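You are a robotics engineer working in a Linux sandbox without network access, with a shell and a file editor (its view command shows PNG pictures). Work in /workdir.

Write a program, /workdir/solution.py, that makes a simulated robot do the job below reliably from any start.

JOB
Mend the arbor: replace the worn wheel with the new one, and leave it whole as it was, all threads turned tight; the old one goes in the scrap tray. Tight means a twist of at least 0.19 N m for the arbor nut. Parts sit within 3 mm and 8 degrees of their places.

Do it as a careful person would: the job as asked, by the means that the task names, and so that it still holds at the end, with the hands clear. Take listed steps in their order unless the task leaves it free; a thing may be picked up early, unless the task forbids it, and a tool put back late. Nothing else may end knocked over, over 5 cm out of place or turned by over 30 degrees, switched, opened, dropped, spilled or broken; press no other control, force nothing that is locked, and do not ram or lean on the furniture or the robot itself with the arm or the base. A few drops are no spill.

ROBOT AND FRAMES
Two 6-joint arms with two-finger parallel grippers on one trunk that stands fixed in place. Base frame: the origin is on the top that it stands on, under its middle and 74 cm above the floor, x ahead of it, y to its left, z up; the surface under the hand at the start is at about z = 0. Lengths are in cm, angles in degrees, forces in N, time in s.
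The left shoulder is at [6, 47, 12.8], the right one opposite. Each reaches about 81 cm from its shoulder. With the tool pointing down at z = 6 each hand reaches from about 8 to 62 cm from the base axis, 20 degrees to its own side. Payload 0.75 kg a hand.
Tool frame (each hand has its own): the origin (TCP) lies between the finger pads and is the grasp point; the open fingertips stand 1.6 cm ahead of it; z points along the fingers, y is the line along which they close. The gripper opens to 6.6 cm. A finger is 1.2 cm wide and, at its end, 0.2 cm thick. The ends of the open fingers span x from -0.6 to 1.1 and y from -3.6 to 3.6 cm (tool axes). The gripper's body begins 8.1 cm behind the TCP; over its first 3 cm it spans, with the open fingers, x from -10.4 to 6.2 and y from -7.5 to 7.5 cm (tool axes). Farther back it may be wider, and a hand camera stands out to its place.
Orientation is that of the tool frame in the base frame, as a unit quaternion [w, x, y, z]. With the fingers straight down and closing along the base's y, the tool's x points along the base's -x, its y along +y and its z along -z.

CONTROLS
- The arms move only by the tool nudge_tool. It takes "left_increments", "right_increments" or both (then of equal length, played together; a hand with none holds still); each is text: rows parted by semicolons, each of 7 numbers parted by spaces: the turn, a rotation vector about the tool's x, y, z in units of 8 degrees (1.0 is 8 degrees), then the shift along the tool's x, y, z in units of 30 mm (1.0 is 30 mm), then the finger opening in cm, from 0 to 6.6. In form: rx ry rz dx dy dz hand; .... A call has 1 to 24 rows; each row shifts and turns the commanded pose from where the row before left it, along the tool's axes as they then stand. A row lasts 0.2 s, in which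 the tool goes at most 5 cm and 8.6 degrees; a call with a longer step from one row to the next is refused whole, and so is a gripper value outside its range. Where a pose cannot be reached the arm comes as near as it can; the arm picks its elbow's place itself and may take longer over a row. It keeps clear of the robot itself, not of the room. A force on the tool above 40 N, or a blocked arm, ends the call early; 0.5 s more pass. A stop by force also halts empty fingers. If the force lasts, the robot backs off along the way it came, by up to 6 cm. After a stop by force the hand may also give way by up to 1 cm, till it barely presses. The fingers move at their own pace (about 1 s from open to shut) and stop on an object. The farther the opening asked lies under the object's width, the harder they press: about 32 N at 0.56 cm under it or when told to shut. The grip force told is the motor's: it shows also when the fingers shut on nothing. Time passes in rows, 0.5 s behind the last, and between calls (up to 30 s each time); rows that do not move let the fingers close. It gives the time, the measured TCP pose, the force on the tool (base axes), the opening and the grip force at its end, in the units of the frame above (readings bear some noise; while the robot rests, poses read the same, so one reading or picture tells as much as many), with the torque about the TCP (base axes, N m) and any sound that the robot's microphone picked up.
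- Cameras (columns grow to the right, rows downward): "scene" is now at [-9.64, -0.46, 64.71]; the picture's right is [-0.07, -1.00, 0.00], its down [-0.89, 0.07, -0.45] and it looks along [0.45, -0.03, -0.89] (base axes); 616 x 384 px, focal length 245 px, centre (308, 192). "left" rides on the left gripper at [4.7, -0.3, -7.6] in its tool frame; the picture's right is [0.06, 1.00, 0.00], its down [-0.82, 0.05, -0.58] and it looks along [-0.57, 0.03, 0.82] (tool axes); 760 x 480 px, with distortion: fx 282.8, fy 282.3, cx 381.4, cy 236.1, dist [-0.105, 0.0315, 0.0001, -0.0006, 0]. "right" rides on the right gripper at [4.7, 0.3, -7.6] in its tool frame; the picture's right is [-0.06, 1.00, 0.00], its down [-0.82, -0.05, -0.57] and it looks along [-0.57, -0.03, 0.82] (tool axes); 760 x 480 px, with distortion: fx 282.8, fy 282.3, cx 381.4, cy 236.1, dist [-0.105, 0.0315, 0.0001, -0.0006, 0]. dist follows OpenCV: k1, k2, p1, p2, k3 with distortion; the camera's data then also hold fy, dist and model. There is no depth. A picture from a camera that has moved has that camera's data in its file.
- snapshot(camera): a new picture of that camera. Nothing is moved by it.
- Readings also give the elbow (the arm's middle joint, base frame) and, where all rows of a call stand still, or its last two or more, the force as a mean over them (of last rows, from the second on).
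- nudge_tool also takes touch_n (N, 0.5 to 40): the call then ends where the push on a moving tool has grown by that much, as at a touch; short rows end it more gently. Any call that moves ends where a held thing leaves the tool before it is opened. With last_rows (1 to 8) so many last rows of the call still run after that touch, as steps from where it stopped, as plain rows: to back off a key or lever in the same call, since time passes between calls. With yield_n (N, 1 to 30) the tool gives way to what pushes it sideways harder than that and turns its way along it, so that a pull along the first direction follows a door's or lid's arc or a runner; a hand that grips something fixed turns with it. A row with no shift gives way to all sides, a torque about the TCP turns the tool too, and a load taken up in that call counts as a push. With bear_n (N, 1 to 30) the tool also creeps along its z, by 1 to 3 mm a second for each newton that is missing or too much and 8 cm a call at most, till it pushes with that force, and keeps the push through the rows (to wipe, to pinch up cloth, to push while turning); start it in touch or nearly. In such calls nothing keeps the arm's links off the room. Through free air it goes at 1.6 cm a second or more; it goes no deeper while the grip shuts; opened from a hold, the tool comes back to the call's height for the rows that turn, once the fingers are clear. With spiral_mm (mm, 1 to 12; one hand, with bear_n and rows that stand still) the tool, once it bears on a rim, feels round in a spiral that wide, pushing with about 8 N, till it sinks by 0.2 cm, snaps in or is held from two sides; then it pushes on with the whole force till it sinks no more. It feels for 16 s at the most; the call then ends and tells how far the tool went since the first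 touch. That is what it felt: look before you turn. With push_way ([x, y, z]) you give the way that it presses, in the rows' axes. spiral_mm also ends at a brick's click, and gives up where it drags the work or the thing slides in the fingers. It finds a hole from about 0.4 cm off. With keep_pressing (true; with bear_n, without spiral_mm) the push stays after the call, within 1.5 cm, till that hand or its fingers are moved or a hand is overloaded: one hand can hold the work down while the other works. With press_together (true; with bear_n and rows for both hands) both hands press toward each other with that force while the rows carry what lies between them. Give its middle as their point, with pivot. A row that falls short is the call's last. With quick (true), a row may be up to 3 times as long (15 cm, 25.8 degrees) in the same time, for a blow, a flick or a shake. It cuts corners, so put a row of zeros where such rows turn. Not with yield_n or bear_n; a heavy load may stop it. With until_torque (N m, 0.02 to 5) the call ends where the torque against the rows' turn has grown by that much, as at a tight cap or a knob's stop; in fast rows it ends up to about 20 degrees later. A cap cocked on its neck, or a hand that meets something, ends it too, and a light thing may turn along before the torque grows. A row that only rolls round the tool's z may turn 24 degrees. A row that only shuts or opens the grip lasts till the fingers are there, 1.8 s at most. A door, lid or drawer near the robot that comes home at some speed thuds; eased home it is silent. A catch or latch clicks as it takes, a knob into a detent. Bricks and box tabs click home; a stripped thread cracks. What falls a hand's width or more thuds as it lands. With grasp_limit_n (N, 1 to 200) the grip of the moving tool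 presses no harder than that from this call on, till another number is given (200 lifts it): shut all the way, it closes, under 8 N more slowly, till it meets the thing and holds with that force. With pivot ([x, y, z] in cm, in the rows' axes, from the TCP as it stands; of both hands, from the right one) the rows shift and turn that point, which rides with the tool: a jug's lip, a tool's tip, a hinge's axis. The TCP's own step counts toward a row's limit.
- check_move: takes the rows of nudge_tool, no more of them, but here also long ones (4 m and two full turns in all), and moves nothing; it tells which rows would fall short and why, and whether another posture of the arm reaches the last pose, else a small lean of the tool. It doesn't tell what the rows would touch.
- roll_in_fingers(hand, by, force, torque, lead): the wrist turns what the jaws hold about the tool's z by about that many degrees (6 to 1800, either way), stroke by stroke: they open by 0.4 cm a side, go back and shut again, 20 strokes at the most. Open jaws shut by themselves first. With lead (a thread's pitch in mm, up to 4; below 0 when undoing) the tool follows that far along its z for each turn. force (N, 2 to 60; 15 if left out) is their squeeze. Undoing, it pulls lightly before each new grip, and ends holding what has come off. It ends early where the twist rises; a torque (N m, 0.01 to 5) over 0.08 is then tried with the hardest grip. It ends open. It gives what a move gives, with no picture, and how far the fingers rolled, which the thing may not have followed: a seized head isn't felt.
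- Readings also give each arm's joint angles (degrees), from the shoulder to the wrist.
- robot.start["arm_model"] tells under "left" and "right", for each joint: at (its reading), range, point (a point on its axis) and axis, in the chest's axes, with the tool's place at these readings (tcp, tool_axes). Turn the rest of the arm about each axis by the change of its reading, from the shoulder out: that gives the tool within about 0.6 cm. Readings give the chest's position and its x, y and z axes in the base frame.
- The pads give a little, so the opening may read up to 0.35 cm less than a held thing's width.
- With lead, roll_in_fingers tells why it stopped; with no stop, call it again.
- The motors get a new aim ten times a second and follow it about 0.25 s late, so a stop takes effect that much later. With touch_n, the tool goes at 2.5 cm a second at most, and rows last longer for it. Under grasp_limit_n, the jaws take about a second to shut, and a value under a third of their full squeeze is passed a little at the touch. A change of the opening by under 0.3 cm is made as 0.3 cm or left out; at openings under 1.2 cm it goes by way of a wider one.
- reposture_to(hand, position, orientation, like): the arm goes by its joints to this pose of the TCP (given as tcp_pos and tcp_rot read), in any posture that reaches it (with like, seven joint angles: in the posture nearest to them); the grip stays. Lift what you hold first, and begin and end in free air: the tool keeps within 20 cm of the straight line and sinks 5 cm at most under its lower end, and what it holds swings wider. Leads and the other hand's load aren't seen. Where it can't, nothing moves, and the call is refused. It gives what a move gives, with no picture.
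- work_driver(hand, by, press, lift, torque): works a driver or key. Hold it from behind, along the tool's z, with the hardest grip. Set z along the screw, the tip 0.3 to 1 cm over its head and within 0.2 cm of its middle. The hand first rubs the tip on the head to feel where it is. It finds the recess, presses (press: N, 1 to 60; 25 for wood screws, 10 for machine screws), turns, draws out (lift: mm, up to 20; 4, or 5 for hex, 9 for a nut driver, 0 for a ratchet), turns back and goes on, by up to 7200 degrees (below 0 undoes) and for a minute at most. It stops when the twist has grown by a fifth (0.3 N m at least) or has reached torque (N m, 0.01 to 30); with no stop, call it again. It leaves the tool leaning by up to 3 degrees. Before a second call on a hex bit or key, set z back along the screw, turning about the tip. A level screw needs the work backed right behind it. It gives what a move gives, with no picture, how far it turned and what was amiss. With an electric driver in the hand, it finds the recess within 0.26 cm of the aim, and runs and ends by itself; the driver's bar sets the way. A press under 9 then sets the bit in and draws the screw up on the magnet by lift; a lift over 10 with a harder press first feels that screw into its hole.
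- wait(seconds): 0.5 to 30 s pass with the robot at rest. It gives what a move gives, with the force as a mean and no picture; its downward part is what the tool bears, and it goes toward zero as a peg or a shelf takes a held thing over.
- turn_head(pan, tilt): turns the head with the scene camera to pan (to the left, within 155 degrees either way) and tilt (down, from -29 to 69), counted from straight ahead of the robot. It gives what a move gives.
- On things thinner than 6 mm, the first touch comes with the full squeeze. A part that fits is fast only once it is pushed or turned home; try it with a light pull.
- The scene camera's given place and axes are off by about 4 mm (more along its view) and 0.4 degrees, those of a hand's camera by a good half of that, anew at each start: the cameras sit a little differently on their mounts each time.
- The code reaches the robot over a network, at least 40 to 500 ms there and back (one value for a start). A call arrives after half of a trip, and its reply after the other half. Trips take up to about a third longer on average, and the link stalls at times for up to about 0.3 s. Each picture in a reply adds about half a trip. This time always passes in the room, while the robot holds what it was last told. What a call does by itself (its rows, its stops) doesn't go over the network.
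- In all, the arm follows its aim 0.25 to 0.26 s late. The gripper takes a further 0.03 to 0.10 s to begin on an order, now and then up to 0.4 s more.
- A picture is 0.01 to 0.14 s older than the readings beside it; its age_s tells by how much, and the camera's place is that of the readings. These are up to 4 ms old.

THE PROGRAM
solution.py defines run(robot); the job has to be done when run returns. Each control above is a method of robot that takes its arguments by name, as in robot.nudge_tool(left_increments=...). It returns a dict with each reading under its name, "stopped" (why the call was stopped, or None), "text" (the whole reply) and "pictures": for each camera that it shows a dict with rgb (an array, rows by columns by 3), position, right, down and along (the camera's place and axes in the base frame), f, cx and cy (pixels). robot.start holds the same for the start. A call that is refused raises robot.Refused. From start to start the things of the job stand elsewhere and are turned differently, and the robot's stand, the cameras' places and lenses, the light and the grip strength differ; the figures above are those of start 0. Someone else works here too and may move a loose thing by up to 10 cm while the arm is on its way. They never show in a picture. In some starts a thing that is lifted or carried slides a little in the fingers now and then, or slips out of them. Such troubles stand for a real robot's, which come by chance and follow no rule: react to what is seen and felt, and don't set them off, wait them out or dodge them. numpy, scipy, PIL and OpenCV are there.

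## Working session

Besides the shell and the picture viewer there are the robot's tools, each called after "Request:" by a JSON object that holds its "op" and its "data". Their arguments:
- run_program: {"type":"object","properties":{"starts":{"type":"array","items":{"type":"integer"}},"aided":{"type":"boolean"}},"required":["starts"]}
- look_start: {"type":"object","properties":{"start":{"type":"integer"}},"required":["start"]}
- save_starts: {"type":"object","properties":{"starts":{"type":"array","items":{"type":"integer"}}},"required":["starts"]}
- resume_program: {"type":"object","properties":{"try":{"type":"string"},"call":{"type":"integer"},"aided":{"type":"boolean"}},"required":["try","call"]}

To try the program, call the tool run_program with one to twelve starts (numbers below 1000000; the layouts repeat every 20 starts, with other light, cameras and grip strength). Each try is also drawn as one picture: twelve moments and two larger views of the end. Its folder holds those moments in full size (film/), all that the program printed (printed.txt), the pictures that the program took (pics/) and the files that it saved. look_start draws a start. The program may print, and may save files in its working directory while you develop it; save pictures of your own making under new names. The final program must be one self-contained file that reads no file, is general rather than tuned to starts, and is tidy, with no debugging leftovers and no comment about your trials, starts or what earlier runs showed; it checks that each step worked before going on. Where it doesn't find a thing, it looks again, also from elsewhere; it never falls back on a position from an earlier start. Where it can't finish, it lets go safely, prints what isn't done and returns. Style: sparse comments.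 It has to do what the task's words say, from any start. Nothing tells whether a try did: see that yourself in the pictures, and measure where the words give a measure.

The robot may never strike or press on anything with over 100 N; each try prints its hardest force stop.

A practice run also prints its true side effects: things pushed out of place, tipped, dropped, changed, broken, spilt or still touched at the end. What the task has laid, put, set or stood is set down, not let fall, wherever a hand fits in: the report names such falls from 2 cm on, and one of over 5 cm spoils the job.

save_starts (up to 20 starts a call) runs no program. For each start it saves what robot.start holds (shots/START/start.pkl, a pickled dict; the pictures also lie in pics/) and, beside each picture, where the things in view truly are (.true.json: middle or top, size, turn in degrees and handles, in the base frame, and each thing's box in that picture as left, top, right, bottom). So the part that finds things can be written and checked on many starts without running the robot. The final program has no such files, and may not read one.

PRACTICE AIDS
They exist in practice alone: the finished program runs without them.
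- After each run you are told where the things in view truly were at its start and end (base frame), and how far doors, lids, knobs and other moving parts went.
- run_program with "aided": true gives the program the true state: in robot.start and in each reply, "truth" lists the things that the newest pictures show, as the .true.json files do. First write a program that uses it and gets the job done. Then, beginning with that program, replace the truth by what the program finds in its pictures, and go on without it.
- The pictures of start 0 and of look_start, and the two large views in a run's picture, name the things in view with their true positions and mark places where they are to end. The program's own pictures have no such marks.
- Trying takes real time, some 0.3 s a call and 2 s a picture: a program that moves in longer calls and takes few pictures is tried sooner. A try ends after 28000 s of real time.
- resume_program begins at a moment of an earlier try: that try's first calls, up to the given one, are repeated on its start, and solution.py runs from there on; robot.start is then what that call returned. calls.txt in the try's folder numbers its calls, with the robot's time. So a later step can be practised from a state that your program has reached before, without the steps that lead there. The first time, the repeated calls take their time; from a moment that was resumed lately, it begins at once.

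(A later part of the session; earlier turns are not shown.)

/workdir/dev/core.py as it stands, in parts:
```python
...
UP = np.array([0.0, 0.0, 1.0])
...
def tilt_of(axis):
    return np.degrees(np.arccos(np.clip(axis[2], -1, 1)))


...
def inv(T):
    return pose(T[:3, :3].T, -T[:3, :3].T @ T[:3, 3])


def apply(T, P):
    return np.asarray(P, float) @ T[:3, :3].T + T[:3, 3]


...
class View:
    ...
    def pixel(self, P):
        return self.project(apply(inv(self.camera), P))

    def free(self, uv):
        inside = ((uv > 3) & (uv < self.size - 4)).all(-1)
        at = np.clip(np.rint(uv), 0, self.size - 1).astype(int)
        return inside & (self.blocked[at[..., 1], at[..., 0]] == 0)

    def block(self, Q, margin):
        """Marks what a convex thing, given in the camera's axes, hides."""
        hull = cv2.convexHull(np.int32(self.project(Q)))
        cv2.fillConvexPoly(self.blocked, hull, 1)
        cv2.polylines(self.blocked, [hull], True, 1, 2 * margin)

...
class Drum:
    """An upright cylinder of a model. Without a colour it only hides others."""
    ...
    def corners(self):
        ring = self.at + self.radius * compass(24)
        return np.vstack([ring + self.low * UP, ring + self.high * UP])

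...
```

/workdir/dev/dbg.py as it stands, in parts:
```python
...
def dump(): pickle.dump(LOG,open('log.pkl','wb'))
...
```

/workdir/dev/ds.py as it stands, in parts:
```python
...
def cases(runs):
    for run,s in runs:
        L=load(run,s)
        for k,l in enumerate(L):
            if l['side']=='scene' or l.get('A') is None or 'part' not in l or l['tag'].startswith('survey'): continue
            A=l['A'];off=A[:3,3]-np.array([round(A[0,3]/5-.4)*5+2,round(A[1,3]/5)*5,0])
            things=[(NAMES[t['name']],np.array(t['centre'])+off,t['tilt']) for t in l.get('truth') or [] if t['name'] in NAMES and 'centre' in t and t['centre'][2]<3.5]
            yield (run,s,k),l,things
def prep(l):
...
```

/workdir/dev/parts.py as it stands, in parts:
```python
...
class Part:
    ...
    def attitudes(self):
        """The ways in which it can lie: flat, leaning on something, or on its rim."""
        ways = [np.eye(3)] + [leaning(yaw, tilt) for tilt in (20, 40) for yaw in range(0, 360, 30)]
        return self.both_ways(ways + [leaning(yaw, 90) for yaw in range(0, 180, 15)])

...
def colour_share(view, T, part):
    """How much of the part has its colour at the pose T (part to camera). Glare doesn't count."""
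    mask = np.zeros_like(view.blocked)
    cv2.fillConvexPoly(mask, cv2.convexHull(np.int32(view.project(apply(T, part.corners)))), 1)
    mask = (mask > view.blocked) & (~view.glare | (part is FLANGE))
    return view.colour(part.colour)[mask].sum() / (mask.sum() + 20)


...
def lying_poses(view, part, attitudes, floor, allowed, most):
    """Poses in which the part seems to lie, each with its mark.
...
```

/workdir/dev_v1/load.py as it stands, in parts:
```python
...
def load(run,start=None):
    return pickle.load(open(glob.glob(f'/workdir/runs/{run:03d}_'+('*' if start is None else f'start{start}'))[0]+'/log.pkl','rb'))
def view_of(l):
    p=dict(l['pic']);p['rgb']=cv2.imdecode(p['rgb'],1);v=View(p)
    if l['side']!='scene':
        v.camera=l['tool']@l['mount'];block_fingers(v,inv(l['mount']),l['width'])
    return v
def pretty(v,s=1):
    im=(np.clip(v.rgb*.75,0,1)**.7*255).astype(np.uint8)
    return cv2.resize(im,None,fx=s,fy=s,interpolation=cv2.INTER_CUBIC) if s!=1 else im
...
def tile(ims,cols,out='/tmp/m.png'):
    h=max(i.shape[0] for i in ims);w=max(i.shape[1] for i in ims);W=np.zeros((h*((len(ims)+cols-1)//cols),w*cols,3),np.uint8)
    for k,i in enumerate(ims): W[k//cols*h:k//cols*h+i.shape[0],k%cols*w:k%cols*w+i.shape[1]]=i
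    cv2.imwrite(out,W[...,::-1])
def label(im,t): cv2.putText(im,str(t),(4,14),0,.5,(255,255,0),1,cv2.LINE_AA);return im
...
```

```bash
cd /workdir; ls runs; ls runs/018_start3 | head -30; ls runs/018_start3/pics | wc -l; cat runs/018_start3/debug.txt | head -150
```

```text
002_start1
003_start0
004_start0
005_start0
005_start1
005_start11
005_start19
005_start2
005_start8
006_start0
007_start0
008_start0
009_start0
010_start0
011_start0
012_start0
013_start0
014_start0
015_start1
015_start2
015_start4
015_start9
016_start9
017_start1
018_start13
018_start2
018_start3
018_start4
018_start7
018_start9
019_start3
020_start3
021_start3
calls.txt
debug.txt
film
film.png
log.pkl
pics
printed.txt
solution.py
state_0.pkl
state_1.pkl
state_10.pkl
state_11.pkl
state_12.pkl
state_2.pkl
state_3.pkl
state_4.pkl
state_5.pkl
state_6.pkl
state_7.pkl
state_8.pkl
state_9.pkl
114
STEP 0 find the arbor
      find_box L0 green (array([22.5 , 10.31,  0.  ]), array([0., 0.]), 0)
      find_box L0 red (array([23.  , -9.96,  0.  ]), array([0., 0.]), 0)
      find_lying L0 new wheel [-16.77   2.96  -0.02]
      sighted L2 [0.2  0.35 0.19] [-1.25  1.33 -0.9 ]
      sighted L3 [0.17 0.14 0.08] [-0.31  0.13 -0.11]
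      sighted L4 [-0.1  -0.04  0.03] [ 0.23 -0.4   0.2 ]
      sighted L5 [ 0.04 -0.13  0.11] [ 0.06  0.14 -0.1 ]
    survey  #11 t12 [ 0.16 -0.15 16.58] z [-0.   0.3] yaw -0 F [-4.2  7.7 -3. ] T [-0.2, -0.12, 0.0] w 6.59 g 0.0
STATE 0 11
STEP 1 take the cap off
      sighted L6 [-0.04  0.07 -0.05] [ 0.06 -0.14  0.04]
      sighted L7 [0.08 0.04 0.03] [-0.18  0.06  0.09]
    reach_down cap #17 t18 [-0.06 -0.   14.08] z [ 0.1 -0.2] yaw -0 F [ 1.3 -0.9  3.7] T [0.21, 0.09, -0.04] w 3.51 g 0.1
    close_on cap #18 t20 [-0.09  0.04 14.04] z [ 0.1 -0.4] yaw -0 F [0.1 1.1 6.7] T [-0.04, -0.06, 0.0] w 1.89 g 33.1
      >> #19 heard: pop
    draw_off  #19 t22 [ 0.11  0.07 16.18] z [0.1 0.3] yaw -0 F [-0.3 -1.2 -4.6] T [-0.21, -0.03, -0.01] w 1.89 g 33.2
      find_held L8 cap (array([0.19, 0.01, 2.1 ]), array([-0.15,  0.01]), 0)
      >> #23 stopped in row 7 (left hand): touch
    lower_onto  -> 0.029042203328657923 #23 t28 [ 0.54 12.92  2.13] z [-0.1  0.2] yaw -0 F [ 0.2 -0.8  1.6] T [-0.26, -0.05, 0.03] w 1.89 g 33.6
    park  #25 t31 [ 0.34 13.26  6.08] z [-0.3  0.7] yaw -0 F [-0.3  1.1 -5.8] T [-0.18, -0.07, 0.03] w 3.51 g 0.1
STATE 1 25
STEP 2 take the nut off
      sighted L9 [-0.06 -0.06 -0.04] [ 0.13  0.01 -0.04]
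      sighted L10 [ 0.02  0.03 -0.07] [-0.04  0.11  0.04]
    reach_down nut #33 t40 [-0.05  0.04 12.24] z [-0.   0.1] yaw 0 F [ 0.5 -1.1  3.8] T [0.23, 0.02, -0.01] w 5.29 g 0.1
    close_on nut #39 t47 [-0.06 -0.05 12.37] z [ 0.3 -0.2] yaw -125 F [ 1.1 -1.1  3.4] T [0.32, 0.24, -0.12] w 3.55 g 31.9
    close_on nut #46 t61 [-0.17 -0.2  12.4 ] z [-0.1 -0.4] yaw -125 F [ 2.4 -2.9  1.5] T [-0.02, 0.04, -0.02] w 3.59 g 32.5
    close_on nut #53 t72 [-0.03 -0.03 12.22] z [-0.4  0.3] yaw -125 F [  4.3 -10.8   1.3] T [0.09, 0.09, 0.01] w 3.66 g 32.7
    close_on nut #60 t83 [-0.    0.03 12.4 ] z [0. 0.] yaw -125 F [ 0.3 -1.1 -0.4] T [-0.27, -0.12, -0.03] w 3.7 g 32.5
    close_on nut #67 t94 [-0.07 -0.07 12.46] z [-0.4  0.1] yaw -125 F [ 3.2 -9.3  0.2] T [0.36, 0.11, 0.0] w 3.7 g 32.9
    close_on nut #74 t104 [ 0.07  0.16 12.56] z [-0.3  0.6] yaw -125 F [  4.5 -10.6   0.8] T [0.12, 0.03, 0.03] w 3.7 g 32.3
    close_on nut #81 t115 [ 0.04  0.1  12.67] z [-0.1  0.3] yaw -125 F [  5.2 -12.5   1. ] T [0.35, 0.3, 0.08] w 3.63 g 31.8
    close_on nut #88 t126 [-0.01  0.06 12.8 ] z [-0.   0.4] yaw -125 F [  3.  -10.6   0.3] T [0.2, 0.07, 0.03] w 3.63 g 32.5
    close_on nut #95 t137 [-0.01 -0.   12.93] z [-0.3 -0. ] yaw -125 F [  3.1 -10.    0. ] T [0.15, 0.06, 0.0] w 3.66 g 32.9
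    close_on nut #102 t147 [-0.07 -0.07 12.98] z [-0.1  0.1] yaw -125 F [ 2.5 -6.6  0.4] T [0.07, 0.06, 0.0] w 3.7 g 32.7
    close_on nut #109 t158 [-0.01  0.01 12.99] z [-0.3  0.5] yaw -125 F [ 2.3 -7.5  0.4] T [-0.19, -0.12, 0.01] w 3.74 g 32.6
    close_on nut #115 t168 [-0.11 -0.07 13.24] z [-0.2  0.2] yaw -125 F [-1.   1.6  0.1] T [-0.28, -0.03, 0.01] w 3.7 g 32.4
    close_on nut #123 t180 [ 0.    0.05 13.34] z [0.1 0.2] yaw -125 F [0.8 0.5 0.2] T [-0.11, -0.1, -0.02] w 3.55 g 32.2
    undo_nut  #125 t184 [-0.05 -0.01 14.3 ] z [-0.  -0.2] yaw 85 F [ 1.7 -5.3 -7.5] T [-0.25, -0.16, -0.01] w 3.55 g 31.9
    draw_off  #126 t186 [ 0.16  0.31 16.43] z [0.2 0.2] yaw 86 F [ 0.4 -0.6 -5.9] T [-0.18, -0.01, -0.04] w 3.55 g 32.2
      find_held L11 nut (array([ 0.2 , -0.01,  2.15]), array([-0.39, -0.12]), 0)
      >> #130 stopped in row 7 (left hand): touch
    lower_onto  -> -0.07834983717162336 #130 t194 [-5.42 13.02  2.07] z [ 0.2 -0.4] yaw -0 F [ 0.1 -0.3  4.1] T [-0.1, -0.05, 0.1] w 3.55 g 32.7
    park  #132 t196 [-5.48 13.28  6.07] z [-0.1  0.3] yaw -0 F [-0.1  1.5 -5.5] T [-0.15, -0.13, -0.05] w 5.25 g 0.0
STATE 2 132
STEP 3 take the flange off
      sighted L12 [-0.01 -0.04  0.1 ] [ 0.04 -0.05 -0.03]
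      sighted L13 [ 0.02  0.03 -0.06] [ 0.08  0.01 -0.06]
    reach_down flange #142 t207 [-0.06 -0.   11.2 ] z [ 0.1 -0.2] yaw 0 F [ 0.8 -1.   3.2] T [0.22, 0.05, 0.01] w 5.55 g 0.0
    close_on flange #143 t208 [-0.09 -0.03 11.13] z [ 0.1 -0.3] yaw 0 F [ 0.9 -0.6  4.1] T [0.21, 0.03, 0.02] w 3.92 g 32.7
    draw_off  #144 t212 [ 0.01  0.22 15.81] z [0.1 0.7] yaw -0 F [-0.1 -0.6 -6.1] T [-0.2, -0.01, 0.02] w 3.92 g 32.1
      find_held L14 flange (array([0.22, 0.01, 2.06]), array([0.51, 0.07]), 0)
      >> #148 stopped in row 8 (left hand): touch
    lower_onto  -> -0.04699034060199159 #148 t219 [-12.94  11.42   2.01] z [ 0.  -0.1] yaw -0 F [ 1.6 -1.5  2.3] T [-0.37, 0.02, 0.04] w 3.92 g 32.7
    park  #150 t222 [-12.97  11.85   5.97] z [-0.2  0.7] yaw -0 F [-0.4  0.1 -5.6] T [-0.2, -0.05, -0.04] w 5.51 g 0.1
STATE 3 150
STEP 4 take the blue wheel off
      sighted L15 [-0.03  0.02  0.06] [-0.17 -0.02  0.02]
      sighted L16 [ 0.01 -0.04 -0.03] [ 0.03 -0.06  0.11]
    reach_down blue wheel #164 t236 [-0.04 -0.16  9.85] z [-0.2 -0.4] yaw 0 F [ 1.9 -3.  -2.9] T [0.21, 0.02, 0.02] w 6.59 g 0.0
    close_on blue wheel #165 t237 [ 0.05 -0.09  9.93] z [ 0.1 -0.4] yaw 0 F [0.1 0.1 0. ] T [-0.19, -0.1, -0.04] w 5.7 g 33.0
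    draw_off  #166 t241 [-0.13 -0.05 16.1 ] z [-0.  -0.1] yaw 0 F [ 0.1 -0.4 -5.9] T [-0.22, -0.07, 0.04] w 5.7 g 32.2
      find_held L17 blue wheel (array([0.36, 0.01, 2.08]), array([-0.94, -0.17]), 0)
      >> #170 stopped in row 8 (left hand): touch
    lower_onto  -> 0.035056535345310724 #170 t248 [ 0.4  20.49  2.12] z [-0.5  0. ] yaw 0 F [-0.7 -0.7 -0.1] T [-0.32, -0.24, 0.02] w 5.7 g 32.5
    park  #172 t251 [ 0.27 20.7   5.88] z [-0.7  0.7] yaw 0 F [-1.1  0.8 -4.5] T [-0.15, -0.15, 0.0] w 6.59 g 0.0
STATE 4 172
STEP 5 take the spacer off
      sighted L18 [ 0.03 -0.03  0.  ] [ 0.13  0.22 -0.15]
      sighted L19 [-0.01  0.04 -0.03] [ 0.   -0.08  0.19]
    reach_down spacer #185 t265 [-0.06  0.02  7.95] z [-0.2  0.1] yaw -0 F [ 0.2 -0.1 -4.2] T [0.26, 0.02, -0.05] w 5.11 g 0.1
    close_on spacer #186 t267 [-0.05 -0.12  8.02] z [-0.2  0. ] yaw 0 F [ 1.2 -2.1  0.7] T [0.23, 0.17, 0.02] w 3.51 g 32.7
    draw_off  #187 t271 [ 0.04  0.21 16.24] z [-0.1  0.2] yaw 0 F [ 0.  -0.2 -5.8] T [-0.21, -0.06, -0.01] w 3.51 g 31.9
      find_held L20 spacer (array([0.23, 0.01, 2.07]), array([-0.1 , -0.07]), 0)
      >> #191 stopped in row 7 (left hand): touch
    lower_onto  -> -0.0637462433936089 #191 t278 [-10.01  18.9    2.  ] z [ 0.1 -0.1] yaw 0 F [ 2.1 -3.5 -0.4] T [-0.1, -0.15, 0.01] w 3.51 g 32.7
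    park  #193 t281 [-9.97 19.21  5.93] z [-0.1  0.3] yaw 0 F [-0.3  0.9 -5.3] T [-0.2, 0.01, 0.01] w 5.14 g 0.1
STATE 5 193
STEP 6 put the worn wheel in the tray
      sighted L21 [-0.02  0.03  0.03] [-0.17 -0.1  -0.13]
      sighted L22 [ 0.03 -0.02  0.03] [0.09 0.06 0.04]
    reach_down worn wheel #203 t293 [-0.07  0.    6.36] z [-0.1  0.1] yaw -0 F [ 0.4 -1.   1.5] T [-0.23, -0.04, 0.03] w 6.59 g 0.2
    close_on worn wheel #204 t295 [-0.06  0.04  6.36] z [-0.1  0.2] yaw -0 F [-0.7 -0.1  2.2] T [-0.23, -0.1, 0.02] w 5.7 g 32.8
    draw_off  #205 t300 [ 0.13  0.21 15.79] z [-0.1  0.4] yaw 0 F [ 0.1  0.3 -5.9] T [-0.22, -0.03, 0.0] w 5.7 g 32.5
      find_held L23 worn wheel (array([0.26, 0.02, 1.89]), array([-0.84, -0.07]), 0)
      find_box L23 red (array([ 23.19, -11.27,   0.  ]), array([0., 0.]), 0)
      >> #209 stopped in row 2 (left hand): touch
      >> #210 stopped in row 2 (left hand): touch
    lower_onto  -> 1.9710785581831174 #210 t308 [  0.72 -20.57   4.64] z [-0.3 -8.3] yaw -90 F [-1.6  4.4 -2.2] T [-0.2, -0.11, 0.03] w 5.7 g 32.7
  !! scrap  the worn wheel does not reach the floor of the tray
     #210 t308 [  0.72 -20.57   4.64] z [-0.3 -8.3] yaw -90 F [-1.6  4.4 -2.2] T [-0.2, -0.11, 0.03] w 5.7 g 32.7
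the worn wheel does not reach the floor of the tray; trying again
    recover worn wheel #211 t310 [  0.79 -20.39   6.41] z [-0.2 -7.8] yaw -90 F [-4.5 13.1 -2.9] T [-0.24, 0.01, -0.04] w 5.7 g 32.9
      find_held L24 worn wheel (array([0.25, 0.02, 1.89]), array([-0.69, -0.01]), 0)
      find_box L24 red (array([ 23.12, -11.21,   0.  ]), array([0., 0.]), 0)
      >> #216 stopped in row 9 (left hand): touch
    lower_onto  -> 0.25613284046788465 #216 t320 [  0.53 -20.62   2.93] z [-0.1 -8.8] yaw -90 F [-4.4 16.6 -2. ] T [-0.17, -0.15, -0.01] w 5.7 g 33.0
      find_lying L25 worn wheel [  0.51 -20.76   0.36]
    scrap  #219 t323 [  0.54 -20.58   7.76] z [-0.2 -8.1] yaw -90 F [-4.6 14.8 -2.5] T [-0.16, -0.14, -0.02] w 6.59 g 0.0
STATE 6 219
STEP 7 put the new wheel on
    best_yaw new wheel -> 0 #219 t323 [  0.54 -20.58   7.76] z [-0.2 -8.1] yaw -90 F [-4.6 14.8 -2.5] T [-0.16, -0.14, -0.02] w 6.59 g 0.0
      find_lying L26 new wheel [-16.97   3.06   0.03]
      find_lying L27 new wheel [-17.     3.07   0.06]
    close_on new wheel #226 t335 [-16.99   3.15   1.96] z [ 0.3 -0.1] yaw -0 F [ 0.  -2.1  5.3] T [0.15, 0.08, 0.01] w 5.66 g 32.0
      >> #227 stopped in row 4 (left hand): the held thing left the tool; the commanded pose is now the measured one
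  !! fetch new wheel the new wheel left the fingers
     #227 t337 [-16.85   3.36   5.52] z [-0.1  0.3] yaw -0 F [ 0.4 -2.   0.1] T [0.08, 0.07, 0.03] w 5.03 g 0.0
the new wheel left the fingers; trying again
      sighted L28 [ 0.03 -0.   -0.04] [-0.03  0.23 -0.09]
      find_lying L29 new wheel [-16.82   3.42  -0.13]
    search new wheel #233 t345 [-16.49   3.01  17.04] z [ 0.2 -0.4] yaw 0 F [ 1.1 -9.1  1.9] T [0.11, 0.03, 0.0] w 6.59 g 0.1
    recover new wheel #233 t345 [-16.49   3.01  17.04] z [ 0.2 -0.4] yaw 0 F [ 1.1 -9.1  1.9] T [0.11, 0.03, 0.0] w 6.59 g 0.1
    best_yaw new wheel -> 0 #233 t345 [-16.49   3.01  17.04] z [ 0.2 -0.4] yaw 0 F [ 1.1 -9.1  1.9] T [0.11, 0.03, 0.0] w 6.59 g 0.1
      find_lying L30 new wheel [-16.86   3.44   0.  ]
      find_lying L31 new wheel [-16.92   3.39   0.04]
    close_on new wheel #240 t354 [-16.98   3.38   2.06] z [ 0.1 -0.2] yaw -0 F [-0.3 -1.9  7.5] T [0.4, 0.01, 0.03] w 5.59 g 32.2
    fetch new wheel #241 t356 [-16.81   3.53   5.38] z [-0.3  0. ] yaw 0 F [ 0.1 -0.1 -6.2] T [-0.19, -0.06, 0.0] w 5.59 g 32.3
      find_held L32 new wheel (array([0.25, 0.02, 2.03]), array([-1.44,  0.03]), 0)
      sighted L32 [0.02 0.01 0.01] [-0.07 -0.08  0.05]
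    slide_on  #249 t366 [ 0.01  0.02 13.66] z [0.2 0. ] yaw 0 F [ 2.3 -3.   2.6] T [0.19, 0.14, -0.02] w 5.59 g 32.1
    slide_down  #250 t371 [-0.02 -0.07  6.47] z [-0.3 -0.2] yaw -0 F [-0.1  0.5  9.7] T [0.37, 0.04, -0.04] w 5.59 g 31.7
      sighted L33 [-0.06  0.    0.05] [ 0.1  -0.36  0.13]
HEIGHT new wheel 4.462384218506852 4.4
    put_on new wheel #254 t374 [-0.03 -0.09  8.74] z [0.2 0. ] yaw 0 F [-0.3  0.2 -4.2] T [0.11, 0.08, 0.03] w 6.59 g 0.0
STATE 7 254
STEP 8 put the spacer on
    best_yaw spacer -> -15 #254 t374 [-0.03 -0.09  8.74] z [0.2 0. ] yaw 0 F [-0.3  0.2 -4.2] T [0.11, 0.08, 0.03] w 6.59 g 0.0
      find_lying L34 spacer [-9.9  19.01 -0.06]
      find_lying L35 spacer [-9.94 18.95  0.09]
    close_on spacer #264 t388 [-9.89 18.98  2.08] z [-0.3 -0.1] yaw -15 F [0.  0.5 4.7] T [-0.12, -0.03, -0.07] w 3.44 g 32.3
    fetch spacer #265 t390 [-9.9  19.08  5.69] z [ 0.3 -0.3] yaw -15 F [-0.3 -0.3 -6.9] T [-0.23, -0.06, 0.04] w 3.44 g 32.7
      find_held L36 spacer (array([0.33, 0.01, 2.09]), array([-0.28, -0.11]), 0)
      sighted L36 [-0.14  0.07 -0.05] [-0.4  -0.3  -0.15]
    slide_on  #273 t401 [-0.05  0.11 14.2 ] z [0.2 0.2] yaw 0 F [ 0.8 -1.4  1.7] T [0.25, 0.01, -0.01] w 3.44 g 32.4
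      >> #274 stopped in row 17 (left hand): touch
    slide_down  #274 t405 [-0.06  0.03  8.06] z [-0.3  0.2] yaw 0 F [-1.9  3.3  1.3] T [-0.29, -0.1, -0.02] w 3.44 g 32.5
      sighted L37 [ 0.18 -0.06  0.02] [0.26 0.57 0.01]
HEIGHT spacer 6.009980744713184 6.0
    put_on spacer #278 t408 [ 0.29 -0.06 10.52] z [-0.6  0.3] yaw 0 F [ 4.  -8.4 -0.1] T [0.2, 0.13, 0.03] w 5.14 g 0.1
STATE 8 278
STEP 9 put the blue wheel on
    best_yaw blue wheel -> -30 #278 t408 [ 0.29 -0.06 10.52] z [-0.6  0.3] yaw 0 F [ 4.  -8.4 -0.1] T [0.2, 0.13, 0.03] w 5.14 g 0.1
      find_lying L38 blue wheel [ 0.39 20.61  0.  ]
      find_lying L39 blue wheel [ 0.4  20.56  0.05]
    close_on blue wheel #286 t420 [ 0.31 20.53  1.98] z [ 0.3 -0.1] yaw -30 F [-0.3  1.4  5.5] T [-0.15, 0.05, -0.04] w 5.7 g 32.4
    fetch blue wheel #287 t421 [ 0.44 20.54  5.49] z [-0.4  0. ] yaw -30 F [-0.3  0.3 -5.8] T [-0.09, -0.17, -0.07] w 5.7 g 32.5
      find_held L40 blue wheel (array([0.27, 0.01, 1.92]), array([-1.7, -0.1]), 0)
      sighted L40 [-0.01  0.02 -0.01] [-0.02  0.03  0.02]
```

```bash
cd /workdir; for d in runs/015* runs/016* runs/017* runs/018*; do echo $d; grep -n -B1 -A3 "left the tool" $d/debug.txt $d/printed.txt 2>/dev/null | cut -c1-230; done; sed -n 150,260p runs/018_start3/debug.txt
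```

```text
runs/015_start1
runs/015_start2
runs/015_start4
runs/015_start4/printed.txt-41-    close_on nut #100 t150 [ 0.    0.01 13.35] z [ 0.1 -0.5] yaw -125 F [ 1.5 -2.3  3.6] T [0.0, -0.05, -0.01] w 3.57 g 32.2
runs/015_start4/printed.txt:42:      >> #101 stopped in row 8 (left hand): the held thing left the tool; the commanded pose is now the measured one
runs/015_start4/printed.txt-43-  !! undo_nut  the nut left the fingers
runs/015_start4/printed.txt-44-     #102 t155 [-0.09 -0.25 14.82] z [ 0.4 -0.4] yaw 84 F [ 0.   3.7 -1.7] T [-0.2, 0.15, -0.01] w 2.94 g 0.1
runs/015_start4/printed.txt-45-the nut left the fingers; trying again
runs/015_start9
runs/015_start9/printed.txt-41-    close_on nut #118 t183 [ 0.11  0.18 13.06] z [0.3 0.5] yaw -125 F [ 1.7 -1.3 -0.5] T [0.14, -0.03, -0.06] w 3.57 g 32.7
runs/015_start9/printed.txt:42:      >> #119 stopped in row 5 (left hand): the held thing left the tool; the commanded pose is now the measured one
runs/015_start9/printed.txt-43-  !! undo_nut  the nut left the fingers
runs/015_start9/printed.txt-44-     #120 t190 [-2.87 -1.38 14.37] z [-1.5 -1. ] yaw 80 F [-9.6 -2.1 -2. ] T [-0.36, 0.19, -0.16] w 2.89 g 0.1
runs/015_start9/printed.txt-45-the nut left the fingers; trying again
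runs/016_start9
runs/017_start1
runs/018_start13
runs/018_start13/debug.txt-73-    draw_off  #180 t321 [ 0.19  0.18 16.11] z [-0.2  0.2] yaw -0 F [ 0.3 -1.2 -6.2] T [-0.18, -0.01, 0.02] w 3.53 g 32.6
runs/018_start13/debug.txt:74:      >> #181 heard: thud / stopped in row 5 (left hand): the held thing left the tool; the commanded pose is now the measured one
runs/018_start13/debug.txt-75-  !! park  the spacer left the fingers
runs/018_start13/debug.txt-76-     #181 t324 [ 0.44  5.6  16.91] z [ 0.3 -0.4] yaw -0 F [ 0.8 -0.1 -0.8] T [0.07, 0.06, -0.01] w 2.77 g 0.1
runs/018_start13/debug.txt-77-the spacer left the fingers; trying again
runs/018_start2
runs/018_start2/debug.txt-39-    close_on nut #134 t176 [ 0.01  0.04 13.17] z [0.1 0.3] yaw -125 F [-0.1 -1.1 -0.6] T [-0.17, -0.13, 0.0] w 3.7 g 32.9
runs/018_start2/debug.txt:40:      >> #135 stopped in row 10 (left hand): the held thing left the tool; the commanded pose is now the measured one
runs/018_start2/debug.txt-41-  !! undo_nut  the nut left the fingers
runs/018_start2/debug.txt-42-     #135 t178 [-2.03 -1.37 13.22] z [-0.6 -1.1] yaw 43 F [-0.8  0.1 -1. ] T [-0.1, -0.03, -0.01] w 2.94 g 0.0
runs/018_start2/debug.txt-43-the nut left the fingers; trying again
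runs/018_start3
runs/018_start3/debug.txt-106-    close_on new wheel #226 t335 [-16.99   3.15   1.96] z [ 0.3 -0.1] yaw -0 F [ 0.  -2.1  5.3] T [0.15, 0.08, 0.01] w 5.66 g 32.0
runs/018_start3/debug.txt:107:      >> #227 stopped in row 4 (left hand): the held thing left the tool; the commanded pose is now the measured one
runs/018_start3/debug.txt-108-  !! fetch new wheel the new wheel left the fingers
runs/018_start3/debug.txt-109-     #227 t337 [-16.85   3.36   5.52] z [-0.1  0.3] yaw -0 F [ 0.4 -2.   0.1] T [0.08, 0.07, 0.03] w 5.03 g 0.0
runs/018_start3/debug.txt-110-the new wheel left the fingers; trying again
runs/018_start4
runs/018_start7
runs/018_start7/debug.txt-111-    close_on spacer #247 t361 [-14.34  17.44   2.15] z [0.1 0.1] yaw -0 F [-0.1 -0.2  3.9] T [0.06, 0.05, 0.0] w 3.52 g 32.6
runs/018_start7/debug.txt:112:      >> #248 stopped in row 4 (left hand): the held thing left the tool; the commanded pose is now the measured one
runs/018_start7/debug.txt-113-  !! fetch spacer the spacer left the fingers
runs/018_start7/debug.txt-114-     #248 t363 [-14.2   17.47   5.79] z [-0.1 -0.4] yaw 0 F [0.9 1.9 1.2] T [0.06, -0.03, 0.02] w 2.77 g 0.0
runs/018_start7/debug.txt-115-the spacer left the fingers; trying again
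runs/018_start9
      sighted L40 [-0.01  0.02 -0.01] [-0.02  0.03  0.02]
    slide_on  #295 t432 [ 0.03  0.05 13.98] z [ 0.3 -0.3] yaw 0 F [-0.3  2.5 -0.2] T [-0.06, 0.04, 0.02] w 5.7 g 32.4
      >> #296 stopped in row 12 (left hand): touch
    slide_down  #296 t435 [-0.13  0.03  9.82] z [ 0.1 -0. ] yaw 0 F [-0.1  1.3  1.4] T [-0.29, -0.16, -0.01] w 5.7 g 32.4
      sighted L41 [ 0.03 -0.07 -0.01] [ 0.25  0.07 -0.04]
HEIGHT blue wheel 7.818513533490618 7.8
    put_on blue wheel #300 t438 [ 0.15 -0.14 12.01] z [-0.2 -0.1] yaw 0 F [ 3.4 -9.4  0.7] T [0.16, 0.07, 0.02] w 6.59 g 0.0
STATE 9 300
STEP 10 put the flange on
    best_yaw flange -> 15 #300 t438 [ 0.15 -0.14 12.01] z [-0.2 -0.1] yaw 0 F [ 3.4 -9.4  0.7] T [0.16, 0.07, 0.02] w 6.59 g 0.0
      find_lying L42 flange [-12.77  11.4   -0.12]
      find_lying L43 flange [-12.89  11.32   0.16]
    close_on flange #307 t448 [-12.79  11.44   1.9 ] z [0.3 0.1] yaw 15 F [ 0.  -0.7  8.5] T [0.44, 0.1, -0.02] w 3.81 g 32.5
    fetch flange #308 t450 [-12.89  11.42   5.37] z [-0.4  0. ] yaw 15 F [-0.4 -0.1 -6. ] T [-0.2, -0.1, -0.05] w 3.81 g 32.2
      find_held L44 flange (array([0.32, 0.01, 1.99]), array([ 1.62, -0.01]), 0)
      sighted L44 [ 0.01 -0.06 -0.01] [-0.01 -0.01  0.09]
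    slide_on  #315 t460 [-0.01  0.05 13.95] z [-0.3 -0.2] yaw 0 F [ 1.  -1.5  2.5] T [0.22, 0.05, -0.01] w 3.81 g 32.5
      >> #316 stopped in row 8 (left hand): touch
    slide_down  #316 t462 [ 0.1  -0.07 11.09] z [ 0.2 -0.2] yaw 0 F [-1.7  3.4 -4.2] T [-0.23, -0.15, 0.0] w 3.81 g 32.0
      sighted L45 [-0.04  0.04 -0.01] [ 0.06  0.03 -0.08]
HEIGHT flange 9.209355142789029 9.1
    put_on flange #320 t466 [-0.08  0.   13.46] z [-0.3  0.3] yaw 0 F [ 3.7 -9.4  1.5] T [0.19, 0.03, -0.04] w 5.51 g 0.1
STATE 10 320
STEP 11 put the nut on
    best_yaw nut -> 0 #320 t466 [-0.08  0.   13.46] z [-0.3  0.3] yaw 0 F [ 3.7 -9.4  1.5] T [0.19, 0.03, -0.04] w 5.51 g 0.1
      find_lying L46 nut [-5.29 13.03  0.05]
      find_lying L47 nut [-5.3  13.02  0.08]
    close_on nut #331 t479 [-5.16 13.04  1.99] z [0.1 0.1] yaw -1 F [ 1.  -1.   7.9] T [0.35, 0.11, -0.06] w 3.55 g 32.9
    fetch nut #332 t481 [-5.44 13.03  5.55] z [-0.5 -0.1] yaw 0 F [ 0.3  0.3 -6.9] T [-0.18, -0.13, -0.02] w 3.55 g 31.5
      find_held L48 nut (array([0.43, 0.02, 1.97]), array([-0.76,  0.02]), 0)
      sighted L48 [ 0.01 -0.02  0.02] [ 0.07 -0.01  0.  ]
    slide_on  #340 t491 [ 0.13 -0.1  14.1 ] z [ 0.1 -0.6] yaw 0 F [-1.1  0.9  3.3] T [0.28, 0.08, 0.02] w 3.55 g 32.2
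      >> #341 stopped in row 3 (left hand): touch
    slide_down  #341 t493 [ 0.11 -0.06 13.26] z [ 0.3 -0.2] yaw -0 F [-1.4  0.7  1.5] T [-0.07, 0.02, -0.01] w 3.55 g 32.2
    close_on nut #347 t500 [ 0.02 -0.1  13.33] z [-0.  -0.4] yaw 85 F [-1.8  6.6 -0.9] T [-0.12, 0.05, 0.0] w 3.7 g 32.3
    close_on nut #355 t513 [ 0.01  0.04 13.25] z [0.2 0.6] yaw 85 F [-1.1  5.4  1.2] T [-0.17, 0.2, -0.02] w 3.59 g 31.7
    close_on nut #363 t526 [ 0.01 -0.03 13.16] z [-0.3 -0.2] yaw 85 F [-1.3  2.1  0.5] T [-0.06, 0.04, 0.01] w 3.63 g 32.0
    close_on nut #370 t538 [ 0.    0.04 13.11] z [ 0.2 -0.4] yaw 85 F [-2.8  7.2  0.2] T [-0.14, -0.36, 0.03] w 3.66 g 32.2
    close_on nut #377 t550 [ 0.02 -0.09 12.97] z [-0.3 -0.2] yaw 85 F [-3.5  7.2  0.6] T [-0.17, -0.07, -0.03] w 3.7 g 32.2
    close_on nut #384 t561 [ 0.03  0.02 12.88] z [-0.2 -0.2] yaw 85 F [-3.4  7.3  0.7] T [-0.12, -0.05, 0.03] w 3.7 g 32.3
    close_on nut #391 t574 [ 0.02 -0.04 12.86] z [-0.  -0.4] yaw 85 F [-2.5  6.4 -0.8] T [-0.01, 0.19, 0.01] w 3.66 g 32.1
    close_on nut #398 t587 [ 0.03  0.04 12.71] z [ 0.1 -0.2] yaw 85 F [-3.6  8.6  0.4] T [-0.2, -0.12, 0.04] w 3.55 g 32.3
    close_on nut #405 t598 [ 0.01  0.11 12.66] z [ 0.2 -0.1] yaw 85 F [-3.1  6.   0. ] T [0.02, 0.03, 0.05] w 3.63 g 31.9
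    close_on nut #412 t610 [ 0.03  0.11 12.59] z [0.2 0.1] yaw 85 F [-1.8  6.  -0.6] T [-0.23, 0.02, 0.03] w 3.66 g 32.1
    close_on nut #419 t624 [ 0.    0.07 12.38] z [ 0.2 -0.1] yaw 85 F [-3.9  6.  -0.1] T [-0.02, 0.1, 0.01] w 3.66 g 32.2
      >> #420 stopped in row 4 (left hand): the torque grew by the amount asked; the commanded pose is now the measured one
    turn_home  -> True #425 t633 [ 0.15  0.03 12.34] z [ 0.  -0.5] yaw 28 F [ 0.1 -1.7 -0.6] T [0.4, 0.24, 0.45] w 3.66 g 31.6
    do_up_nut  #425 t633 [ 0.15  0.03 12.34] z [ 0.  -0.5] yaw 28 F [ 0.1 -1.7 -0.6] T [0.4, 0.24, 0.45] w 3.66 g 31.6
      sighted L49 [ 0.03  0.04 -0.05] [-0.14 -0.03  0.07]
HEIGHT nut 10.246148515388388 10.15
    put_on nut #429 t636 [-0.21 -0.04 14.91] z [-0.3 -0.5] yaw -0 F [-3.5  6.8 -2.3] T [-0.08, -0.01, 0.0] w 5.25 g 0.3
STATE 11 429
STEP 12 put the cap on
    best_yaw cap -> 0 #429 t636 [-0.21 -0.04 14.91] z [-0.3 -0.5] yaw -0 F [-3.5  6.8 -2.3] T [-0.08, -0.01, 0.0] w 5.25 g 0.3
      find_lying L50 cap [ 0.67 12.95  0.  ]
      find_lying L51 cap [ 0.67 12.9   0.01]
    close_on cap #437 t646 [ 0.63 13.    2.01] z [-0.1  0.2] yaw 0 F [-1.3  0.9  2.9] T [-0.04, -0.02, -0.01] w 1.92 g 25.0
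    fetch cap #438 t648 [ 0.43 12.95  5.33] z [-0.3 -0.2] yaw -0 F [-0.1 -0.2 -5.2] T [-0.17, -0.2, 0.02] w 1.92 g 25.4
      find_held L52 cap (array([0.28, 0.01, 1.99]), array([-0.19, -0.  ]), 0)
      sighted L52 [-0.02 -0.03  0.05] [ 0.08  0.08 -0.04]
    slide_on  #446 t658 [ 0.06 -0.08 14.49] z [ 0.1 -0.5] yaw 0 F [ 1.4 -2.5  4. ] T [0.21, 0.11, -0.01] w 1.92 g 25.1
    slide_down  #446 t658 [ 0.06 -0.08 14.49] z [ 0.1 -0.5] yaw 0 F [ 1.4 -2.5  4. ] T [0.21, 0.11, -0.01] w 1.92 g 25.1
      >> #447 heard: snap / stopped in row 19 (left hand): touch
    press_cap  #447 t662 [ 0.08 -0.02 13.47] z [ 0.7 -1.3] yaw 0 F [ 0.2 -0.8  3.1] T [0.09, 0.15, 0.05] w 1.89 g 33.0
      sighted L53 [-0.01 -0.   -0.07] [-0.01 -0.15 -0.16]
HEIGHT cap 12.014523468111978 11.9
    put_on cap #451 t666 [-0.13  0.12 15.93] z [ 0.  -0.3] yaw 0 F [-3.2  7.7 -2.5] T [-0.21, -0.09, 0.01] w 3.48 g 0.0
STATE 12 451
```

View /workdir/runs/018_start3/film.png

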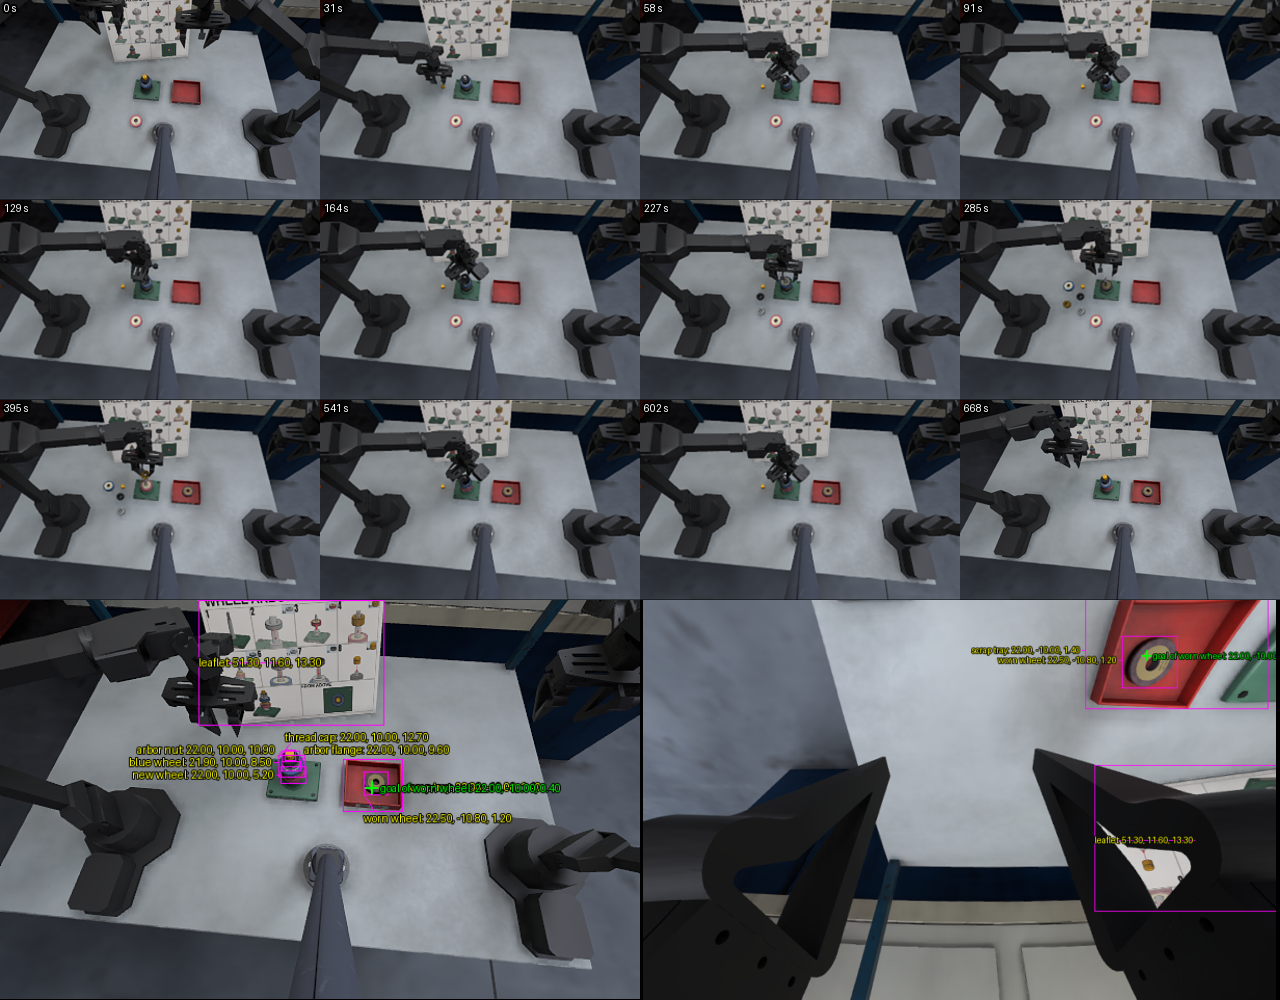

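```bash
cd /workdir; grep -h find_held runs/018*/debug.txt runs/019*/debug.txt runs/02*/debug.txt | sed 's/ *find_held //' | cut -c1-110 | awk '{printf "%s | ", $0; if(NR%2==0)print ""}'; python3 - <<'E'
import pickle
s=pickle.load(open('/workdir/shots/0/start.pkl','rb'));print(s['arm_model']['left']['range'])
E
cat > /tmp/feat.py <<'E'
exec(open('/workdir/dev/ds.py').read())
cv2.setNumThreads(1)
which=int(sys.argv[1]);out=[]
allc=list(cases([(19,3),(20,3),(21,3),(18,13)]))+list(cases([(18,3),(18,7)]))[::2]
for n,(key,l,things) in enumerate(allc):
    if n%2!=which: continue
    for part,c,tilt in things:
        if l['part']==part.name: continue
        if not (tilt>5 or part.name in l['tag'] or n%3==0): continue
        v,floor=prep(l);eye=v.camera[:3,3]
        for o,oc,ot in things:
            if o is not part and l['part']!=o.name:
                Q=apply(inv(v.camera),oc+(Drum(None,o.radius+.4,-o.height/2-(ot>5)*o.radius*.7,o.height/2+(ot>5)*o.radius*.7).corners()))
                if Q[:,2].min()>2: v.block(Q,3)
        A=l['A'];vis=bool(v.free(v.pixel(c[None]))[0])
        def allowed(P): return (np.linalg.norm(P-eye,axis=1)<36)&(P[:,0]<A[0,3]+16)&(np.linalg.norm(P[:,:2],axis=1)>6)&(np.linalg.norm(P[:,:2]-(6,47),axis=1)>11)&(P[:,0]>-10)
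        t0=time.time()
        R=list(lying_poses(v,part,part.attitudes(),floor,allowed,14))
        rows=[]
        for m,T,mean,af in R:
            gain=m+0.25*af-0.08*(abs(T[2,2])>.99)
            rows.append(dict(gain=gain,mean=mean,af=af,col=colour_share(v,inv(v.camera)@T,part),err=np.linalg.norm(apply(T,part.height/2*UP)-c),T=T,tilt=tilt_of(T[:3,2]),d=np.linalg.norm(T[:3,3]-eye)))
        out.append(dict(key=key,part=part.name,c=c,tilt=tilt,vis=vis,d=np.linalg.norm(c-eye),rows=rows,t=time.time()-t0))
        pickle.dump(out,open('/tmp/feat%d.pkl'%which,'wb'))
print('done',len(out))
E
(OMP_NUM_THREADS=1 nohup python3 /tmp/feat.py 0 > /tmp/f0.log 2>&1 &) ; (OMP_NUM_THREADS=1 nohup python3 /tmp/feat.py 1 > /tmp/f1.log 2>&1 &); sleep 20; cat /tmp/f0.log /tmp/f1.log
cat > /tmp/v.py <<'E'
exec(open('/workdir/dev/load.py').read())
L=load(19,3);ims=[]
for k in (2,3,4,5):
    v=view_of(L[k]);im=pretty(v);im[v.blocked>0]//=2;ims.append(label(im,k))
tile(ims,2)
E
python3 /tmp/v.py
```

```text
L8 cap (array([0.43, 0.01, 2.03]), array([-0.09, -0.  ]), 0) | L11 nut (array([0.34, 0.02, 2.09]), array([-0.72, -0.03]), 0) | 
L14 flange (array([0.21, 0.01, 1.95]), array([0.91, 0.05]), 0) | L17 blue wheel (array([0.28, 0.01, 1.9 ]), array([-1.06,  0.02]), 0) | 
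L8 cap (array([0.31, 0.01, 1.9 ]), array([ 0.02, -0.  ]), 0) | L14 nut (array([0.23, 0.01, 2.18]), array([-0.45, -0.01]), 0) | 
L17 flange (array([ 0.9 , -0.01,  1.98]), array([ 0.68, -0.13]), 0) | L20 blue wheel (array([0.18, 0.01, 1.91]), array([-0.83,  0.09]), 0) | 
L23 spacer (array([0.47, 0.02, 1.96]), array([-0.58, -0.09]), 0) | L8 cap (array([0.19, 0.01, 2.1 ]), array([-0.15,  0.01]), 0) | 
L11 nut (array([ 0.2 , -0.01,  2.15]), array([-0.39, -0.12]), 0) | L14 flange (array([0.22, 0.01, 2.06]), array([0.51, 0.07]), 0) | 
L17 blue wheel (array([0.36, 0.01, 2.08]), array([-0.94, -0.17]), 0) | L20 spacer (array([0.23, 0.01, 2.07]), array([-0.1 , -0.07]), 0) | 
L23 worn wheel (array([0.26, 0.02, 1.89]), array([-0.84, -0.07]), 0) | L24 worn wheel (array([0.25, 0.02, 1.89]), array([-0.69, -0.01]), 0) | 
L32 new wheel (array([0.25, 0.02, 2.03]), array([-1.44,  0.03]), 0) | L36 spacer (array([0.33, 0.01, 2.09]), array([-0.28, -0.11]), 0) | 
L40 blue wheel (array([0.27, 0.01, 1.92]), array([-1.7, -0.1]), 0) | L44 flange (array([0.32, 0.01, 1.99]), array([ 1.62, -0.01]), 0) | 
L48 nut (array([0.43, 0.02, 1.97]), array([-0.76,  0.02]), 0) | L52 cap (array([0.28, 0.01, 1.99]), array([-0.19, -0.  ]), 0) | 
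L8 cap (array([0.3 , 0.  , 1.93]), array([-0.05, -0.  ]), 0) | L11 nut (array([0.28, 0.01, 1.78]), array([-0.73, -0.  ]), 0) | 
L14 flange (array([0.2 , 0.  , 1.88]), array([0.82, 0.08]), 0) | L17 blue wheel (array([ 0.36, -0.  ,  1.94]), array([-1.1 ,  0.01]), 0) | 
L20 spacer (array([0.38, 0.  , 1.94]), array([0.21, 0.01]), 0) | L8 cap (array([0.36, 0.01, 2.  ]), array([-0.13, -0.02]), 0) | 
L11 nut (array([0.38, 0.  , 1.91]), array([-0.79, -0.09]), 0) | L14 flange (array([ 0.05, -0.  ,  2.24]), array([-2.28, -0.01]), 0) | 
L17 blue wheel (array([ 0.45, -0.  ,  1.91]), array([-1.01,  0.01]), 0) | L20 spacer (array([0.28, 0.01, 1.98]), array([-0.35, -0.03]), 0) | 
L23 worn wheel (array([0.41, 0.01, 1.99]), array([-0.82,  0.07]), 0) | L27 new wheel (array([0.51, 0.01, 1.99]), array([-1.74,  0.03]), 0) | 
L8 cap (array([0.2 , 0.01, 2.19]), array([ 0.06, -0.  ]), 0) | L11 nut (array([0.43, 0.  , 1.7 ]), array([-0.59,  0.  ]), 0) | 
L14 flange (array([0.32, 0.  , 1.87]), array([1.2 , 0.01]), 0) | L17 blue wheel (array([0.33, 0.02, 1.83]), array([-1.06, -0.05]), 0) | 
L20 spacer (array([ 0.23, -0.  ,  2.16]), array([0.66, 0.01]), 0) | [[-175.0, 175.0], [-104.0, 70.0], [0.0, 0.0], [2.0, 178.0], [-175.0, 175.0], [-105.0, 126.0], [-175.0, 175.0]]
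```

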